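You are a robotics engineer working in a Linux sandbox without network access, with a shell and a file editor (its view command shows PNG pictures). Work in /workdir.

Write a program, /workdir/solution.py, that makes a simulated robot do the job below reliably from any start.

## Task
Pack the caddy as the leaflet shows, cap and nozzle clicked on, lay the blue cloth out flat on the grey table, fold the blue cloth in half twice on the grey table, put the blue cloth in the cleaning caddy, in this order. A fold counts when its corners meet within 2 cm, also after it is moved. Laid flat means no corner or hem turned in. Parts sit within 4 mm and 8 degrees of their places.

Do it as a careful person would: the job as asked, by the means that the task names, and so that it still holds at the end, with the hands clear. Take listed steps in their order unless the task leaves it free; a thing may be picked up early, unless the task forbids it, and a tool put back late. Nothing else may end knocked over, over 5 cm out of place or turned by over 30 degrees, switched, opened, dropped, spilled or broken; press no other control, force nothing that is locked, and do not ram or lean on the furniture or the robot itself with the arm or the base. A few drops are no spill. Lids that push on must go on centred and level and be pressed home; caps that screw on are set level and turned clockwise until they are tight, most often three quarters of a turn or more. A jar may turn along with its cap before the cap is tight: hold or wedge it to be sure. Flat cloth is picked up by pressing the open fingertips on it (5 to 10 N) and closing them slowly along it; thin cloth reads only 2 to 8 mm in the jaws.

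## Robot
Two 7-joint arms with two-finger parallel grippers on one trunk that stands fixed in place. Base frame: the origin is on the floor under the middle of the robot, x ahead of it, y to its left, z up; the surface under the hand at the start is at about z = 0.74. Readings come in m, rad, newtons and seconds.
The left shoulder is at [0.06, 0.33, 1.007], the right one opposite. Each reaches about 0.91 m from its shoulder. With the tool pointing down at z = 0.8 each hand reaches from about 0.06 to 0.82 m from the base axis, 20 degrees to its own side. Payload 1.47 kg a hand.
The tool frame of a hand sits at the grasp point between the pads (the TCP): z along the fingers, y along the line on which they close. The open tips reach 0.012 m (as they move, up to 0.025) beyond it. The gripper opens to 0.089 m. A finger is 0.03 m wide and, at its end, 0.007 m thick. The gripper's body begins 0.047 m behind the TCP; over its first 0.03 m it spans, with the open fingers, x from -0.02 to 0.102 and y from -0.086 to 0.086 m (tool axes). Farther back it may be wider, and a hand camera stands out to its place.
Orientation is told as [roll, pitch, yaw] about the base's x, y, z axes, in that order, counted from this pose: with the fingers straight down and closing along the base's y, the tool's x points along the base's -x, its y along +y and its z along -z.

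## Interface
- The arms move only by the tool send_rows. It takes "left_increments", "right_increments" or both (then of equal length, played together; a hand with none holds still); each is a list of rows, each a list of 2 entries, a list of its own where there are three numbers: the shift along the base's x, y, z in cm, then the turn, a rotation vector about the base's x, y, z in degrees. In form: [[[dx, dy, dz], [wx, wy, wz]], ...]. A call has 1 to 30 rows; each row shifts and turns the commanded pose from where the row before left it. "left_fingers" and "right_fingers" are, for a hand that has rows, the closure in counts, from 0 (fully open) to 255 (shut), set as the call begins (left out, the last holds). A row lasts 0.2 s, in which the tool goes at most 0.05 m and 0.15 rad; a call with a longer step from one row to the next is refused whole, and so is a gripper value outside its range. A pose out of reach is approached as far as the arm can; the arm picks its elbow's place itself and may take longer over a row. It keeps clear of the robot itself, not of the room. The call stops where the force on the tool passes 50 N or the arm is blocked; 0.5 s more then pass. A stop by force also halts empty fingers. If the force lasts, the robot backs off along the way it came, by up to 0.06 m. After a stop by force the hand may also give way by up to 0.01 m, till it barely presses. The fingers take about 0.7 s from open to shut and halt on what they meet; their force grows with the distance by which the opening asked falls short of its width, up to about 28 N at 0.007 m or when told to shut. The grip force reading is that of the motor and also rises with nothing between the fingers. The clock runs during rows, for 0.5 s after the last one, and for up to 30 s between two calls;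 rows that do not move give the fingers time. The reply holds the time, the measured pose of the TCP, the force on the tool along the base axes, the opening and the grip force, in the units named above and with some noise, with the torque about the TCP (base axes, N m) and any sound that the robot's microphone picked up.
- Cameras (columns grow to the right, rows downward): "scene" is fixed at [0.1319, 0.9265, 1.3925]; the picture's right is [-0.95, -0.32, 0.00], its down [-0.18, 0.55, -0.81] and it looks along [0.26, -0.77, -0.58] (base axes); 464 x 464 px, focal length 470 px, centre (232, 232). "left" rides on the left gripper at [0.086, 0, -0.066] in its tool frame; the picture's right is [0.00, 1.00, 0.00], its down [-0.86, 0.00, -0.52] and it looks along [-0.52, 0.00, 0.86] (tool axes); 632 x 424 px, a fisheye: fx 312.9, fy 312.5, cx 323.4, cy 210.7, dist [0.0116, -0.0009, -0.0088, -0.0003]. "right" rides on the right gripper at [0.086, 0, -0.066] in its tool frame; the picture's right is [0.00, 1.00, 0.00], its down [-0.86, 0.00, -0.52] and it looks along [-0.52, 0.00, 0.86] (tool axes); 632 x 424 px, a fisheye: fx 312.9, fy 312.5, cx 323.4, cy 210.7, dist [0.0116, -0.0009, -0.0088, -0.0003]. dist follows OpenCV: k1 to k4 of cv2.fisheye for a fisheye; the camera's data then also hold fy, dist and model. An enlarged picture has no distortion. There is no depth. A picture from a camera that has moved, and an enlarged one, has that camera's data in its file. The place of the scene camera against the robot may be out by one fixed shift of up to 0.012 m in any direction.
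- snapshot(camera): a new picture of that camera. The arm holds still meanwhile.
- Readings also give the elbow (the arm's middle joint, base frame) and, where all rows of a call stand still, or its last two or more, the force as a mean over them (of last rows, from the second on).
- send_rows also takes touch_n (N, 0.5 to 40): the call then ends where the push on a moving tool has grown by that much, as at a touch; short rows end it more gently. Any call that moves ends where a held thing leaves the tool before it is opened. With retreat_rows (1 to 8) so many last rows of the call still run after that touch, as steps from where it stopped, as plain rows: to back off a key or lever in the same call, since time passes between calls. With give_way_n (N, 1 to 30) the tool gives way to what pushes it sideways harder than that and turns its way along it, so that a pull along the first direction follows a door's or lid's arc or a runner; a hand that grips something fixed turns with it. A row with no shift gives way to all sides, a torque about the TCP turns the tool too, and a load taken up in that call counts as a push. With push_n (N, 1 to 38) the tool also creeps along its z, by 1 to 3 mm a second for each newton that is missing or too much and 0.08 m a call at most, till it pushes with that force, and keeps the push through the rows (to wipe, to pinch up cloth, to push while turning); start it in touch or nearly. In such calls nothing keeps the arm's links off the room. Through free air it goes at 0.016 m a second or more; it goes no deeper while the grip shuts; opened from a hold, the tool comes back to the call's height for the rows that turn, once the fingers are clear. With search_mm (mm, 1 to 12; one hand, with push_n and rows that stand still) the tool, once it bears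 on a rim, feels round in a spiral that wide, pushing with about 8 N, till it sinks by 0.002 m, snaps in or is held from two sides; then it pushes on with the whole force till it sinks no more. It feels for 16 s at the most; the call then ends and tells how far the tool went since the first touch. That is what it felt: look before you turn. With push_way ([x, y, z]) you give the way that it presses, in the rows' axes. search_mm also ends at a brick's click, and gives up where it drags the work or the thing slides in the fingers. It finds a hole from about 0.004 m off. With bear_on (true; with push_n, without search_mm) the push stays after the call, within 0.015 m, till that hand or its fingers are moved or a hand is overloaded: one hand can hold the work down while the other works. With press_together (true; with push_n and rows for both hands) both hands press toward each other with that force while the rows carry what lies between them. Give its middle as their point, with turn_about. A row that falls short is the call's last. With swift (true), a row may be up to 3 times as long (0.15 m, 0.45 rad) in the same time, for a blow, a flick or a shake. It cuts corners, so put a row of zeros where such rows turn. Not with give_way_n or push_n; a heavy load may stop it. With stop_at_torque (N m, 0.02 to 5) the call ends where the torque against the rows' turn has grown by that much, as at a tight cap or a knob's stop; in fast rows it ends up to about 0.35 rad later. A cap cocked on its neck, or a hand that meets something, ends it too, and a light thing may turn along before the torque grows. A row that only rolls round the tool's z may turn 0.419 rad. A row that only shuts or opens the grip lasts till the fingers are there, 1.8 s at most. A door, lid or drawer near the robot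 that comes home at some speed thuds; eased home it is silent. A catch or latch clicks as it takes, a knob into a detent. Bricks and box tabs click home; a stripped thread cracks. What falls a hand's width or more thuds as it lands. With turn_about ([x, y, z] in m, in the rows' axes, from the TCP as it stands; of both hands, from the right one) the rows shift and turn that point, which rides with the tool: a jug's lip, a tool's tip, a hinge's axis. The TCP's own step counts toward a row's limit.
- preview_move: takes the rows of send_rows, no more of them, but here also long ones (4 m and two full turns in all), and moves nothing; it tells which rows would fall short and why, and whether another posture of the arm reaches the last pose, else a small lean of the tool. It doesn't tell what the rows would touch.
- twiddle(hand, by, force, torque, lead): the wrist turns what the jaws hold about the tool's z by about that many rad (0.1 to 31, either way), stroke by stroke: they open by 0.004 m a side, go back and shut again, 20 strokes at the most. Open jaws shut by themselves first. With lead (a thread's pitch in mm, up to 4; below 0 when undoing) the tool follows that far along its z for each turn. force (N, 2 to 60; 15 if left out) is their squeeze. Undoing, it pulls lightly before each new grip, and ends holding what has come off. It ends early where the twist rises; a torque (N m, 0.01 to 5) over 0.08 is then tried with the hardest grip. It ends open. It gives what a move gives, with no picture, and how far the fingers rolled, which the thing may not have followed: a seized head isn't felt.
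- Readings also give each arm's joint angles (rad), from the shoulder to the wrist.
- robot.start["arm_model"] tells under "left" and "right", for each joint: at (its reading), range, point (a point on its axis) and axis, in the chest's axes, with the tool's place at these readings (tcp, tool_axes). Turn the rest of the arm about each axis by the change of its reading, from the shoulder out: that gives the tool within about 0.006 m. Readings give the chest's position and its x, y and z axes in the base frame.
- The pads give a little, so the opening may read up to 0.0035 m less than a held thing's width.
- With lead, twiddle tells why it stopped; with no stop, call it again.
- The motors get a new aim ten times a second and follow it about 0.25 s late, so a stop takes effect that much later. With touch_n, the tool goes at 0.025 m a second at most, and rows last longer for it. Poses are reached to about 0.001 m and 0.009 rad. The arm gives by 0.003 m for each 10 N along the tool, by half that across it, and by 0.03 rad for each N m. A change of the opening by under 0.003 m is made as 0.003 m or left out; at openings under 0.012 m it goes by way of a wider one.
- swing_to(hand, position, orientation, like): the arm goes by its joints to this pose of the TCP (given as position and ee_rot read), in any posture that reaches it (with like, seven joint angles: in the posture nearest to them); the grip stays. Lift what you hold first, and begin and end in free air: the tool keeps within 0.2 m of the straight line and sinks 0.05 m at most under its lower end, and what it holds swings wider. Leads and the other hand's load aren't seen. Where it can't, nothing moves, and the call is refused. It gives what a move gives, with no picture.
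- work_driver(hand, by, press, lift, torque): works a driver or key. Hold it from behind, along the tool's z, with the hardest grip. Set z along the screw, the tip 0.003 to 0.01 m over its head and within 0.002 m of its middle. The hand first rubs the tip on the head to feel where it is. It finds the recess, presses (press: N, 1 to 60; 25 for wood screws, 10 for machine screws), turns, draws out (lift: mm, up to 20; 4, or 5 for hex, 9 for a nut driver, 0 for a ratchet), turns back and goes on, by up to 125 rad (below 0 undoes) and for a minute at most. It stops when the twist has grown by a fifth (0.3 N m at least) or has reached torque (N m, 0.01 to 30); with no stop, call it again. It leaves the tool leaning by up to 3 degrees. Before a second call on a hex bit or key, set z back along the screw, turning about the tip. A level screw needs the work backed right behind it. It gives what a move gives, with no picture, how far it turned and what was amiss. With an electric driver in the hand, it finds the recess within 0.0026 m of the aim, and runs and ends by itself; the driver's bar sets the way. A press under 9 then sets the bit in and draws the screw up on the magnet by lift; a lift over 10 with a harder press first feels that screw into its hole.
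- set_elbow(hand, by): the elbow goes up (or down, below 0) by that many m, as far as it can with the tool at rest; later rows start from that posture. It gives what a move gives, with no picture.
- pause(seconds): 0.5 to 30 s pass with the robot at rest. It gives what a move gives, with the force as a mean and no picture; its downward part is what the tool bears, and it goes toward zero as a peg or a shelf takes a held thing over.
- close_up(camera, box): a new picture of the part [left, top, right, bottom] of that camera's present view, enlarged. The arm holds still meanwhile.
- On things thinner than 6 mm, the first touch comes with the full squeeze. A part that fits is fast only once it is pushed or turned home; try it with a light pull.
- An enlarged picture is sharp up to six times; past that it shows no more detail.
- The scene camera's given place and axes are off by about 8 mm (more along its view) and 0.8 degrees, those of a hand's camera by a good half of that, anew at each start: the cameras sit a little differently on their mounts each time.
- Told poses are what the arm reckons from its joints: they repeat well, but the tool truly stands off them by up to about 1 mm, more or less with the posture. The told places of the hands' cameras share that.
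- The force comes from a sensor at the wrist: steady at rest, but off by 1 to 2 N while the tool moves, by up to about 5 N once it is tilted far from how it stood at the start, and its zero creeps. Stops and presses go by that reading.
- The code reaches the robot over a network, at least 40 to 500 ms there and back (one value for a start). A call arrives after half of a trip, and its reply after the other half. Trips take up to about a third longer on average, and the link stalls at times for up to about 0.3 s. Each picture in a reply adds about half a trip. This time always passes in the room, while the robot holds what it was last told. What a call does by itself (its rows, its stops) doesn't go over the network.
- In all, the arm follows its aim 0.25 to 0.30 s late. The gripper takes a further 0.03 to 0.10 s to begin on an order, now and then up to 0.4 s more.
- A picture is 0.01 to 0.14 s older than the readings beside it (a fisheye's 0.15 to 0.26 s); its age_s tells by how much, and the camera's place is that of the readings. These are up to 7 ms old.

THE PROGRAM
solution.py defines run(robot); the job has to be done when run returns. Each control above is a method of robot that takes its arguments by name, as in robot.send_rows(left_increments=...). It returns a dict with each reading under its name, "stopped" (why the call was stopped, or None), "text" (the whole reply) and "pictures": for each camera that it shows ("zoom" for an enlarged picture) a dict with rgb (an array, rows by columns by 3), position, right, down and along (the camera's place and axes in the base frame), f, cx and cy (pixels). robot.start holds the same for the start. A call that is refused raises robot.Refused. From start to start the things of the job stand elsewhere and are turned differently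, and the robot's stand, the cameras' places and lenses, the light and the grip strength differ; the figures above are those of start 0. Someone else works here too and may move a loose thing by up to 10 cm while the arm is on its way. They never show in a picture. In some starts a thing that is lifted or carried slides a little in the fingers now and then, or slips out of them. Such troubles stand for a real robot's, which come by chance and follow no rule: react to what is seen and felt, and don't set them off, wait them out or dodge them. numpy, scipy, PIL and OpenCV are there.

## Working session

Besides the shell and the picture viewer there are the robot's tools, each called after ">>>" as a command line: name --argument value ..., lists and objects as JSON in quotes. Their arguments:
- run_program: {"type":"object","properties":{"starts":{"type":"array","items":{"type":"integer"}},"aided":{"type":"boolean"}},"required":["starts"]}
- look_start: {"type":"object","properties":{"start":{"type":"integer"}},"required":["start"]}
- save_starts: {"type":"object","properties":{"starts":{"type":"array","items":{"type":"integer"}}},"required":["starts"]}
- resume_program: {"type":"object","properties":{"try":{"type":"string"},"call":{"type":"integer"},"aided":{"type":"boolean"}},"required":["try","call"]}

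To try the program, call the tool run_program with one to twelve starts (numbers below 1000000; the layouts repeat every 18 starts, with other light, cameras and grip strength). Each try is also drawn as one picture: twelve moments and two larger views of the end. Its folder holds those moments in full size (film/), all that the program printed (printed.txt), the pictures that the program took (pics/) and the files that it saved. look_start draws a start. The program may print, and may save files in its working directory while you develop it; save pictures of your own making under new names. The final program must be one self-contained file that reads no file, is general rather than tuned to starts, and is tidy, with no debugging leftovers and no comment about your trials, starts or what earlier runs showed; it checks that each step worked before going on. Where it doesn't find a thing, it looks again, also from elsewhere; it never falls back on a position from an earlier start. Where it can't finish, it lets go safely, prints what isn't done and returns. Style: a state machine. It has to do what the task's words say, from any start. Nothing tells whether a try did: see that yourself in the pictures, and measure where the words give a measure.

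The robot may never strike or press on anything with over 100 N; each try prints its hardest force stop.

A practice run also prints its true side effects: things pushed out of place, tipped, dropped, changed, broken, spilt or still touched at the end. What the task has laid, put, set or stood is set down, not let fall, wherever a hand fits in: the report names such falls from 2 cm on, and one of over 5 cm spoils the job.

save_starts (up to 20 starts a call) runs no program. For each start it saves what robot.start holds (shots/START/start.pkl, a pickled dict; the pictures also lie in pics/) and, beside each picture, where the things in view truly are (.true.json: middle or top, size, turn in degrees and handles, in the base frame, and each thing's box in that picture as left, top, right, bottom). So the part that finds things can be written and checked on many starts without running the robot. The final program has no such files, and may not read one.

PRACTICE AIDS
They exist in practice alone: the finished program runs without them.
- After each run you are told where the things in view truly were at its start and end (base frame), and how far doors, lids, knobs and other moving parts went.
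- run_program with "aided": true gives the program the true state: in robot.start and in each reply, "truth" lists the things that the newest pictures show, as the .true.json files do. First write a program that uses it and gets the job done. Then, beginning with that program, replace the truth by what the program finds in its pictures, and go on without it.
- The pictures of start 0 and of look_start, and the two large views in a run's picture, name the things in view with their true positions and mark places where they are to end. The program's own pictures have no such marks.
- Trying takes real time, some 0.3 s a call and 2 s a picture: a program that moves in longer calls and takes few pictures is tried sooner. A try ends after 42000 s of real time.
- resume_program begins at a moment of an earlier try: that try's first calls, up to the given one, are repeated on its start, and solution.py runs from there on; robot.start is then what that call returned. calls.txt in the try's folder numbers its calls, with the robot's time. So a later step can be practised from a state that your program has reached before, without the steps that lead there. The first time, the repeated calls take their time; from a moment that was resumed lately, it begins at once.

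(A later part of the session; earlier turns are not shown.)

```bash
cd /workdir; cat src/h_fold.py
```

```text
# ---------------------------------------------------------------- folding the cloth

STEPS = ("pack the caddy", "lay the cloth out flat", "fold the cloth once", "fold the cloth twice", "put the cloth in the caddy")


class Folder(Packer):
    """The states that lay the cloth flat, fold it twice and put it in the caddy."""

    def __init__(self, robot):
        super().__init__(robot)
        self.hem = self.quad = self.flap = self.open_side = self.overhanging = None
        self.pinches, self.lower_corners, self.misleading = {}, {}, []
        self.cloth_centre, self.skew, self.steps_done = np.array([0.44, 0.0, TABLE]), 0.0, 0

    def after_packing(self):
        self.steps_done = 1
        if self.room.cloth.any():
            self.cloth_centre = GRID[self.room.cloth].mean(0)
        return self.find_corners

    def go(self, routes, step=Body.STEP, gap=None, **options):
        gaps = None if gap is None else dict.fromkeys(routes, gap)
        return self.body.follow(self.body.through(routes, step), gaps, **options)

    def shift(self, hands, shifts, step=Body.STEP, gap=None, **options):
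        """Moves the hands through places that are given from where each of them is."""
        return self.go({hand: [(self.body.at(hand) + shift, None) for shift in shifts] for hand in hands}, step, gap, **options)

    def holds_cloth(self, hands):
        return all(0.0008 < self.body.gap(hand) < 0.016 for hand in hands)

    def planner(self):
        return ClothPlanner(self.body, self.room)

    def outline(self, hand, point, radius):
        return Outline(self.cameras.look(hand, point + radius * SPOKES, 0.0))

    def note_cloth(self, outline):
        """Takes the cloth's place from an outline, and tells whether that is where it was expected."""
        before = self.cloth_centre
        if outline.area > 0.005:
            self.cloth_centre = at_height(outline.points.mean(0), TABLE)
            self.room.cloth = paint(np.zeros(GRID.shape[:2], np.float32), outline.points, 1) > 0
        return outline.area > 0.005 and np.linalg.norm(self.cloth_centre - before) < 0.06

    def look_at_folded(self, radius):
        """The cloth's four sides as seen from straight above; the other hand meanwhile looks where the caddy is."""
        for _ in range(3):
            x, y, _ = self.cloth_centre
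            caddy = self.room.slabs[CADDY].centre
            self.travel({"left": overhead(max(x, 0.32), y, 0.99 + radius, 20), "right": overhead(caddy[0], min(caddy[1], y - 0.33))},
                        gaps=dict.fromkeys(HANDS, FULL_GAP))
            outline = self.outline("left", self.cloth_centre, radius)
            if outline.seen.mean() < 0.9:
                outline = Outline(self.cameras.look("left"))
            if self.note_cloth(outline):
                break
        self.see_slab(CADDY, self.cameras.look("right"))
        return outline.quad

    def hover(self, poses, gap=FULL_GAP):
        return self.travel({hand: (at_height(p, 0.86), R) for hand, (p, R) in poses.items()}, gaps=dict.fromkeys(poses, gap))

    def see_pinch(self, hand, pinch, within):
        return self.outline(hand, pinch.point, within + 0.045).pinch_near(pinch, within)

    def still_there(self, hand, corner):
        """Whether a close look shows a corner of the folded cloth where it was."""
        points = self.outline(hand, corner.point, 0.07).points
        return np.linalg.norm(points[(points @ corner.outward).argmax()] - corner.point) < 0.025

    def trust(self, pinch):
        """A place's score, less for each time that a try near it came to nothing."""
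        return pinch.score - 0.5 * sum(np.linalg.norm(pinch.point - point) < 0.015 for point in self.misleading)

    def find_corners(self):
        """Looks at the crumpled cloth from both sides, and picks two places on one hem to lift it by."""
        self.attempt("find two corners of the cloth", 12)
        x, y, _ = self.cloth_centre
        x = max(min(x, GRID[self.room.cloth, 0].min(initial=1) + 0.12), 0.34)
        self.room.cloth_top, self.steps_done = TABLE + 0.075, 1
        self.travel({hand: overhead(x, y + 0.15 * side, 1.14, 22) for hand, side in SIDE.items()},
                    gaps=dict.fromkeys(HANDS, FULL_GAP))
        wide = {hand: self.cameras.look(hand) for hand in HANDS}
        self.see_slab(CADDY, wide["right"])
        self.see_slab(BOARD, wide["left"])
        whole = max((Outline(view) for view in wide.values()), key=lambda outline: outline.area)
        if not self.note_cloth(whole):
            return self.find_corners if whole.area > 0.005 else self.find_cloth
        planner = self.planner()
        if planner.flat_place(1)[1] < 0.006 and BOARD in self.room.slabs and not self.attempts["make room for the cloth"]:
            return self.widen_gap
        return self.choose_hem(planner, {hand: Outline(self.cameras.look(hand, whole.points[::10], 0.02)) for hand in HANDS})

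    def whole_hems(self, outlines):
        """Pairs of corners, with how likely each is the two ends of a hem that runs counter-clockwise (1)
        or clockwise (-1) from the right hand's to the left hand's."""
        outline = outlines["left"]
        for left, right, way in product(*(outlines[hand].corners[:5] for hand in HANDS), (1, -1)):
            start, apart = outline.index_of(right.point), np.linalg.norm(left.point - right.point)
            length = way * (outline.index_of(left.point) - start) % len(outline.points)
            if 250 < length < 400 and 0.15 < apart < CLOTH_SIDE + 0.02 and left.point[1] > right.point[1] - 0.08:
                pinches = {"left": left.pinch(left.edges[int(way < 0)]), "right": right.pinch(right.edges[int(way > 0)])}
                trusts, straight = [self.trust(pinch) for pinch in pinches.values()], apart > max(0.32, length / 1100)
                wheeled = abs(unit(left.point - right.point)[0])
                merit = (min(trusts) + 0.3 * sum(trusts) + (0.6 - 0.6 * wheeled if straight else -0.3 - 0.6 * (way < 0))
                         - 50 * max(outline.hollow(start, way * length) - 0.012, 0) - 0.02 * max(length - 365, 0))
                yield merit, way, pinches, 0.135

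    def part_hems(self, outlines):
        """Corners, each with a place some way along a hem that leads off from it, and how likely that is one free hem."""
        for (hand, outline), way in product(outlines.items(), (1, -1)):
            spin = -SIDE[hand] * way
            for corner, length in product(outline.corners[:3], range(150, 300, 10)):
                start = outline.index_of(corner.point)
                held, short = corner.pinch(corner.edges[int(spin > 0)]), outline.hem_at(start + spin * length, spin)
                if short and (held.point - short.point)[1] * SIDE[hand] > -0.05:
                    merit = (self.trust(held) + self.trust(short) + length / 400 + 0.3 - 0.4 * (way < 0)
                             - 40 * max(outline.hollow(start, spin * length) - 0.005, 0))
                    yield 0.2 * merit, way, {hand: held, other(hand): short}, max(0.0004 * length, 0.08)

    def choose_hem(self, planner, outlines):
        """Takes the likeliest hem that the hands can get at and lift, and finds where it is to be laid;
        the cloth is first drawn clear where the only good ones lie too close to something."""
        places, crowded = {}, None
        hems = sorted([*self.whole_hems(outlines), *self.part_hems(outlines)], key=lambda hem: -hem[0])
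        for merit, way, pinches, half in hems[:80]:
            if crowded and merit < 0.9:
                break
            short_hand = next((hand for hand in HANDS if not pinches[hand].at_corner), None)
            if way not in places:
                places[way], _ = planner.flat_place(way)
            self.hem, self.pinches = replace(places[way], half=half, short_hand=short_hand), pinches
            poses, _ = holding_poses(pinches)
            routes = {hand: [pinches[hand].pose()] + route for hand, route in hoisting(poses, self.hem).items()}
            if hands_apart(poses) > 0.025 and planner.ease([routes], 0.04, 0.11)[0] > 0.02:
                return self.take_hem
            free = {hand: pinch for hand, pinch in pinches.items() if planner.free_run(*pinch.pose(), np.zeros((1, 3)))}
            if len(free) == 1 and merit > 0.33 and not crowded and self.attempts["draw the cloth clear"] < 3:
                crowded = self.hem, free
        if crowded is None:
            return self.find_corners
        self.hem, self.pinches = crowded
        return self.draw_clear

    def draw_clear(self):
        """Presses the fingertips on the place that is free, and draws the cloth towards that hand's side."""
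        self.attempt("draw the cloth clear", 3)
        (hand, pinch), = self.pinches.items()
        p, R = pinch.pose(0.02, -0.008)
        shifts = np.linspace(0, 0.085, 18)[:, None] * unit(SIDE[hand] * self.hem.line + 2 * (self.hem.middle - self.cloth_centre))
        way = shifts[max(self.planner().free_run(p, R, shifts) - 1, 0)]
        if self.hover({hand: (p, R)}, 0.02) and self.see_pinch(hand, pinch, 0.025):
            self.go({hand: [(p + z * UP, R) for z in (0.06, 0.03, 0.008)]}, 0.02)
            self.go({hand: [(p, R)] * 3}, push_n=5)
            self.shift([hand], [way], 0.008, push_n=5)
            self.shift([hand], [0.02 * UP, 0.08 * UP], 0.02)
            self.cloth_centre = self.cloth_centre + way / 2
        return self.find_corners

    def find_cloth(self):
        x, y = LOOKOUTS[self.attempt("find the cloth", 6) % len(LOOKOUTS)]
        self.note_cloth(Outline(self.look_down_on(x, y)))
        return self.find_corners

    def widen_gap(self):
        """Pushes the end of the board that is in the cloth's way a little aside."""
        self.attempt("make room for the cloth", 1)
        board = self.room.slabs[BOARD]
        side = np.sign(board.own(self.room.slabs[CADDY].centre)[0])
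        self.push_board(side, {along: 5 * board.place([0, along, 0])[1] for along in (-0.11, -0.08, 0.08, 0.11)}, 0.06)
        return self.find_corners

    def pinch_hem(self, pinches):
        """Pinches those places after a close look, and tells whether all are then held; if not, none is."""
        todo = {hand: pinch for hand, pinch in pinches.items() if not self.holds_cloth([hand])}
        for gap, outside, within in ((0.04, 0.005, 0.025), (0.05, 0.01, 0.04)):
            if not self.hover({hand: pinch.pose() for hand, pinch in todo.items()}, gap):
                break
            seen = {hand: self.see_pinch(hand, pinch, within) for hand, pinch in todo.items()}
            if None in seen.values():
                self.misleading += [todo[hand].point for hand in todo if seen[hand] is None]
                break
            poses = {hand: pinch.pose(gap, outside) for hand, pinch in seen.items()}
            self.go({hand: [(p + 0.06 * UP, R), (p + 0.03 * UP, R), (p + 0.008 * UP, R)] for hand, (p, R) in poses.items()}, 0.02)
            self.go({hand: [pose] * 3 for hand, pose in poses.items()}, push_n=7)
            self.shift(seen, [0.0005 * UP] * 2, gap=0)
            todo = {hand: seen[hand] for hand in seen if not self.holds_cloth([hand])}
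            if not todo:
                return True
            self.shift(todo, [0.02 * UP, 0.06 * UP], 0.02)
        self.misleading += [pinch.point for pinch in todo.values()]
        for hand in set(pinches) - set(todo):
            self.body.move(hand, at_height(self.body.at(hand), 0.803), step=0.02)
            self.let_cloth_go([hand], pinches[hand].out)
        return False

    def let_cloth_go(self, hands, out):
        """Opens while moving outward, so that the pinched pleat unrolls."""
        self.shift(hands, [0.05 * out, 0.05 * out + 0.03 * UP], 0.025, 0.05)

    def take_hem(self):
        poses, first = holding_poses(self.pinches)
        if first is not None:
            if not self.pinch_hem({first: self.pinches[first]}):
                return self.find_corners
            self.shift([first], [poses[first][0] - self.pinches[first].pose()[0]], 0.02)
        return self.hang_cloth if self.pinch_hem(self.pinches) else self.find_corners

    def hang_cloth(self):
        """Lifts the cloth till it hangs free, and stretches the hem between the hands."""
        self.attempt("lay the cloth flat", 7)
        self.go(hoisting({hand: self.body.pose(hand) for hand in HANDS}, self.hem))
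        self.go(replace(self.hem, half=0.175).routes(LAYING[:1]), touch_n=2)
        return self.draw_out

    def draw_out(self):
        """Draws the hanging cloth out over the table; one that is held short of a corner goes that much less to that side."""
        half = np.linalg.norm(self.body.at("left") - self.body.at("right")) / 2 - 0.002
        aside = SIDE.get(self.hem.short_hand, 0) * (half - Hem.half) * self.hem.line
        self.go(replace(self.hem, middle=self.hem.middle + aside, half=half).routes(LAYING), 0.035)
        self.let_cloth_go(HANDS, self.hem.out)
        self.cloth_centre, self.misleading = self.hem.middle, []
        return self.check_flat

    def check_flat(self):
        self.quad = self.look_at_folded(0.24)
        if self.quad is None or not self.quad.is_flat(0.009 + 0.0015 * self.attempts["lay the cloth flat"]):
            return self.find_corners
        self.room.cloth_top, self.steps_done = TABLE + 0.03, 2
        return self.first_fold

    def first_fold(self):
        """Lifts the cloth by a hem, and turns it so that the hands can later take an end of the strip side by side."""
        self.attempt("fold the cloth", 5)
        planner = self.planner()
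        self.hem = planner.strip_place()
        out = planner.side_to_lift(self.quad, self.hem)
        self.skew = self.quad.skew(out)
        if not self.pinch_hem(self.quad.pinches(out)):
            return self.check_flat
        self.hem.half = np.linalg.norm(self.body.at("left") - self.body.at("right")) / 2
        self.go(peeling({hand: self.body.pose(hand) for hand in HANDS}, self.quad.centre, self.hem), 0.035)
        return self.lay_half

    def lay_half(self):
        """Drags the lower hem over the table till its corners trail, lays half of the cloth down and looks where they
        lie; it is lifted again if one of them is turned in."""
        hem, tries = self.hem, self.attempt("lay half of the cloth down", 15)
        self.body.still(HANDS, 2)
        self.go(hem.routes(HALVING[1:]), 0.03)
        if not self.holds_cloth(HANDS):
            return self.put_cloth_down
        self.lower_corners, whole = {}, True
        for hand, side in SIDE.items():
            expected = Corner(hem.middle + side * CLOTH_SIDE / 2 * hem.line, np.array([-hem.out, -side * hem.line]))
            outline = self.outline(hand, expected.point, 0.09)
            seen = outline.square_corner(expected, 0.05)
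            self.lower_corners[hand] = (seen or expected).point
            whole &= seen is not None and outline.distance_to(seen.point) < 0.013
        if whole or tries % 3 == 0:
            return self.close_first_fold
        self.go(hem.routes([(-0.1, 0.95), (0.0, 1.1), HALVING[0]]), 0.035)
        return self.lay_half

    def put_cloth_down(self):
        """Lets a cloth that one hand has lost down on the table, to be laid out anew."""
        self.go({hand: [(at_height(self.body.at(hand), 0.815), None)] for hand in HANDS}, 0.03)
        self.let_cloth_go(HANDS, self.hem.out)
        self.cloth_centre = self.hem.middle
        return self.find_corners

    def close_first_fold(self):
        """Brings the held corners down on the lower ones, sharing the cloth's skew out along and across."""
        targets = [self.lower_corners[hand] + self.skew / 2 * (side * self.hem.out + self.hem.line) - side * INSET * self.hem.line
                   for hand, side in SIDE.items()]
        line = unit(at_height(targets[0] - targets[1], 0))
        self.hem = Hem(np.mean(targets, axis=0), line, np.cross(UP, line), self.hem.half)
        self.go(self.hem.routes([(-0.057, 0.825), (-0.045, 0.81)]), 0.02)
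        self.let_cloth_go(HANDS, self.hem.out)
        self.cloth_centre, self.open_side = self.hem.middle - CLOTH_SIDE / 4 * self.hem.out, self.hem.out
        return self.check_first_fold

    def check_first_fold(self):
        self.quad = self.look_at_folded(0.22)
        if self.quad is None or not self.quad.measures(CLOTH_SIDE + 0.004, CLOTH_SIDE / 2, 0.022):
            return self.find_corners
        self.steps_done, self.open_side = 3, self.quad.normal(self.open_side)
        return self.second_fold

    def second_fold(self):
        """Ploughs up both layers at the far end, with the outer fingers on the table."""
        self.attempt("fold the cloth again", 6)
        end, gap = self.quad.normal(np.cross(UP, self.open_side)), 0.048
        corner, across = self.quad.corner(self.open_side + 2 * end), np.cross(end, UP)
        lean = turn(np.radians(4) * np.cross(UP, end))
        tips = {hand: (at_height(place + 0.005 * end, TABLE + 0.0003), lean @ tool_axes(azimuth_of(camera)))
                for hand, (place, camera) in side_by_side(corner.point, end, across).items()}
        poses = {hand: (by_tip(tip, R, gap, end), R) for hand, (tip, R) in tips.items()}
        self.hover({hand: (p + (0.02 if hand == "right" else 0.1) * R[:, 0], R) for hand, (p, R) in poses.items()})
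        if not self.still_there("right", corner):
            return self.check_first_fold
        self.go({hand: [(p + 0.07 * UP, R), (p + 0.012 * UP, R), (p + 0.003 * UP, R)] for hand, (p, R) in poses.items()}, 0.025, gap)
        if not all(self.body.is_at(hand, p + 0.003 * UP, R, 0.006) for hand, (p, R) in poses.items()):
            self.shift(HANDS, [0.08 * UP])
            return self.check_first_fold
        self.go({hand: [(p - 0.001 * UP, R)] * 3 for hand, (p, R) in poses.items()}, push_n=5)
        for share in (2 / 3, 1 / 3):
            self.shift(HANDS, [-gap / 6 * end], gap=share * gap, push_n=5)
        self.shift(HANDS, [-0.005 * end + 0.001 * UP] * 2, gap=0)
        if not self.holds_cloth(HANDS):
            self.shift(HANDS, [np.zeros(3), 0.02 * end + 0.01 * UP, 0.02 * end + 0.06 * UP], 0.02, 0.03)
            return self.check_first_fold
        self.flap = (corner, end)
        return self.close_second_fold

    def close_second_fold(self):
        """Turns the end over, looks whether the strip has slid meanwhile, and wipes the held hems down on the near ones.
        The flap draws in sideways as it unrolls, so it is carried a little towards the open side."""
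        corner, end = self.flap
        across, target = np.cross(end, UP), self.quad.corner(self.open_side - 2 * end)
        goal = target.point + 0.045 * end + ((self.body.at("right") - corner.point) @ across + 0.004) * across
        way = at_height(goal - self.body.at("right"), 0)
        self.shift(HANDS, [share * way + z * UP for share, z in ((0.02, 0.02), (0.2, 0.09), (0.5, 0.12), (0.8, 0.075))], 0.025)
        seen = self.outline("right", target.point, 0.08).square_corner(target, 0.03) or target
        way = at_height(goal + (seen.point - target.point) @ end * end, 0.781) - self.body.at("right")
        self.shift(HANDS, [way + 0.012 * end + 0.015 * UP, way], 0.02)
        self.shift(HANDS, [-0.065 * end, -0.07 * end + 0.03 * UP], 0.02, 0.03)
        self.go({hand: [(self.body.at(hand) + 0.06 * self.body.pose(hand)[1][:, 0] + 0.07 * UP, None)] for hand in HANDS})
        self.cloth_centre = target.point + CLOTH_SIDE / 4 * (end - across)
        return self.check_second_fold

    def check_second_fold(self):
        self.quad = self.look_at_folded(0.15)
        if self.quad is None or not self.quad.measures(CLOTH_SIDE / 2 + 0.003, CLOTH_SIDE / 2 + 0.003, 0.025):
            return self.find_corners
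        self.steps_done, self.open_side = 4, self.quad.normal(self.open_side)
        return self.push_to_edge

    def open_corner(self):
        """The corner of the twice folded cloth at which its own four corners lie."""
        return self.quad.corner(self.open_side + np.cross(self.open_side, UP))

    def push_to_edge(self):
        """The right hand's lower pad waits below the table's edge, and the left hand's open fingers push the folded
        cloth by its far side till its open corner stands out over that pad."""
        self.attempt("bring the cloth to the table's edge", 6)
        corner, forward = self.open_corner().point, self.quad.normal(np.cross(self.open_side, UP))
        back = np.mean([self.quad.corner(side * self.open_side - forward).point for side in (1, -1)], axis=0)
        touch, R = at_height(back - 0.011 * forward, TABLE + tip_length(FULL_GAP) + 0.0015), tool_axes(azimuth_of(-forward))

        def short_of_edge(point, x=NEAR_EDGE - OVERHANG):
            return max((x - point[0]) / forward[0], 0) * forward

        def waiting(y, z=TABLE - 0.0195):
            return under_edge(NEAR_EDGE - 0.006, y + 0.011, z)

        beside = (corner + short_of_edge(corner))[1] - 0.04
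        if not self.travel({"left": (at_height(touch - 0.016 * forward, 0.86), R), "right": waiting(beside, 0.82)},
                           gaps={"left": FULL_GAP, "right": 0.08}):
            return self.check_second_fold
        if not self.still_there("left", self.quad.corner(self.open_side - forward)):
            return self.check_second_fold
        self.go({"left": [(touch - 0.016 * forward + z * UP, R) for z in (0.02, 0.002, 0, 0)],
                 "right": [under_edge(0.191, beside, TABLE + z) for z in (0.015, -0.005)] + [waiting(beside)] * 2}, 0.02)
        push = short_of_edge(corner, NEAR_EDGE + 0.005)
        for _ in range(4):
            touch, corner = touch + push, corner + push
            self.go({"right": [waiting((corner + short_of_edge(corner))[1])], "left": [(touch, R)]}, 0.012 if push[0] < -0.03 else 0.005)
            self.cloth_centre = corner + CLOTH_SIDE / 4 * (-forward - self.open_side)
            corner = self.see_overhang(corner)
            if corner is None:
                break
            push = short_of_edge(corner)
            if push[0] > -0.002:
                self.overhanging = corner
                return self.take_folded
        return self.leave_edge

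    def see_overhang(self, expected):
        """The open corner as the right hand sees it from the side: how near the layers reach, and how far to the right.
        Only what is close to the cloth's bulk counts, since the table's narrow rim may look blue too."""
        view = self.cameras.look("right", expected, 0.05)
        blue, bulk = (cv2.morphologyEx(np.uint8(view.coloured("blue")), cv2.MORPH_OPEN, np.ones((n, n))) for n in (3, 13))
        points = view.on_level(np.argwhere(blue & cv2.dilate(bulk, np.ones((41, 41))))[:, ::-1], CLOTH_LEVEL)
        points = points[np.linalg.norm(points - expected, axis=1) < 0.05]
        if len(points) < 100:
            return None
        x = points[:, 0].min()
        return np.array([x, points[points[:, 0] < x + 0.02, 1].min(), CLOTH_LEVEL])

    def leave_edge(self):
        """Takes the hands up from the table's edge and apart, to look at the folded cloth anew."""
        left, right = (self.body.at(hand) for hand in HANDS)
        self.go({"left": [(left + [0.004, 0, 0.004], None), (at_height(left, 0.87), None), (at_height(left + [0, 0.1, 0], 0.95), None)],
                 "right": [(right + [-0.004, 0, 0.004], None), (at_height(right - [0.004, 0, 0], 0.87), None),
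                           (at_height(right + [0.1, -0.08, 0], 0.95), tool_axes(-np.pi / 2))]}, 0.025)
        return self.check_second_fold

    def take_folded(self):
        """Raises the pad under the open corner, slides it in while the left hand holds against, and takes the four
        layers by their faces; then lifts a little and looks whether one of them has stayed behind."""
        tries, corner = self.attempt("pick up the folded cloth", 4), self.overhanging
        y, inside = corner[1] + 0.011, (NEAR_EDGE + 0.007, corner[1] + 0.011, TABLE + 0.005, 38)
        rising = [(NEAR_EDGE - 0.006, y, TABLE + z, lean) for z, lean in ((-0.019, 30), (-0.004, 33), (0.004, 38))]
        self.go({"right": [under_edge(*station) for station in rising + [inside]]}, 0.005)
        if not self.body.is_at("right", *under_edge(*inside), 0.004):
            return self.leave_edge
        for gap in (0.055, 0.035, 0.018, 0.0):
            self.go({"right": [under_edge(*inside, max(gap, 0.006))]}, gap=gap)
        self.shift(["left"], [[0.012, 0, 0], [0.012, 0, 0.1]], 0.025)
        p, R = self.body.pose("right")
        self.go({"right": [(p + [0.004, 0, 0.02], R), (p + [0.035, 0.012, 0.07], R)]}, 0.015)
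        patch = corner + box_points((0.008, 0.022), (0.006, 0.018), (0, 0), 0.003)
        view = self.cameras.look("right", corner, 0.06)
        if self.holds_cloth(["right"]) and (tries > 2 or not np.nanmean(view.sample(view.coloured("blue"), patch)) > 0.5):
            return self.hoist_folded
        self.go({"right": [(p + [0.012, 0, 0.02], R), (p + [0.008, 0, 0.003], R)]}, 0.015)
        self.shift(["right"], [np.zeros(3), [-0.03, 0, 0.012], [-0.04, 0, 0.08]], 0.015, 0.04)
        return self.leave_edge

    def hoist_folded(self):
        """Lifts the cloth till it hangs by that corner."""
        p, R = self.body.pose("right")
        self.travel({"left": overhead(*LOOKOUTS[0])})
        hanging = p + [0.085, 0, 0.23]
        self.go({"right": [(p + [0.035, 0, 0.06], R), (hanging, tool_axes(-np.pi / 2)),
                           (at_height(hanging, STOWING[0][1]), None)]}, 0.03)
        return self.stow_folded

    def stow_folded(self):
        """Carries the cloth to the caddy, looks whether that is still in its place, and draws the cloth into its tray."""
        self.attempt("find the caddy's tray", 6)
        (route, way), before = self.planner().stowing(), self.room.slabs[CADDY].place(CADDY.outline)
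        self.body.follow({"right": self.body.rows_along("right", self.body.way_round("right", *route[0]), 0.035)})
        self.body.still(["right"], 2)
        if not self.holds_cloth(["right"]):
            return self.find_corners
        view = self.cameras.look("right")
        self.confirm_slab(CADDY, view, view.coloured("blue")) or self.see_slab(CADDY, view)
        if np.abs(self.room.slabs[CADDY].place(CADDY.outline) - before).max() > 0.012:
            return self.stow_folded
        self.go({"right": route}, 0.025)
        if not self.body.is_at("right", *route[-1], 0.015):
            raise GiveUp("the hand doesn't get down into the caddy's tray")
        self.shift(["right"], [0.012 * way + 0.004 * UP, 0.03 * way + 0.03 * UP, 0.03 * way + 0.08 * UP], 0.015, 0.035)
        return self.check_stowed

    def check_stowed(self):
        """Looks whether the cloth lies within the tray and still has its folded size."""
        caddy = self.room.slabs[CADDY]
        tray = caddy.place(CADDY.pockets[0].mean(0))
        self.travel({"right": overhead(*tray[:2], 1.1, 20)}, gaps={"right": FULL_GAP})
        outline = Outline(self.cameras.look("right", tray + 0.17 * SPOKES, 0.0), HOLE_FLOOR + 0.008)
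        beyond = np.abs([caddy.own(point) - CADDY.pockets[0].mean(0) for point in outline.points[::10]]) - np.ptp(CADDY.pockets[0], axis=0) / 2
        if outline.area < 0.7 * (CLOTH_SIDE / 2) ** 2 or beyond[:, :2].max() > 0.015:
            raise GiveUp("the cloth doesn't lie within the caddy's tray")
        self.steps_done = 5
        return self.finish

    def finish(self):
        for hand in HANDS:
            self.park(hand)

    def let_everything_go(self):
        """Lowers what the hands hold till it rests on something, opens them and takes them clear."""
        for hand in (hand for hand in HANDS if 0.0008 < self.body.gap(hand) < 0.055 and self.body.grips(hand)):
            self.body.move(hand, at_height(self.body.at(hand), LOW), step=0.01, touch_n=3)
            self.let_go(hand, FULL_GAP)
        self.finish()
```

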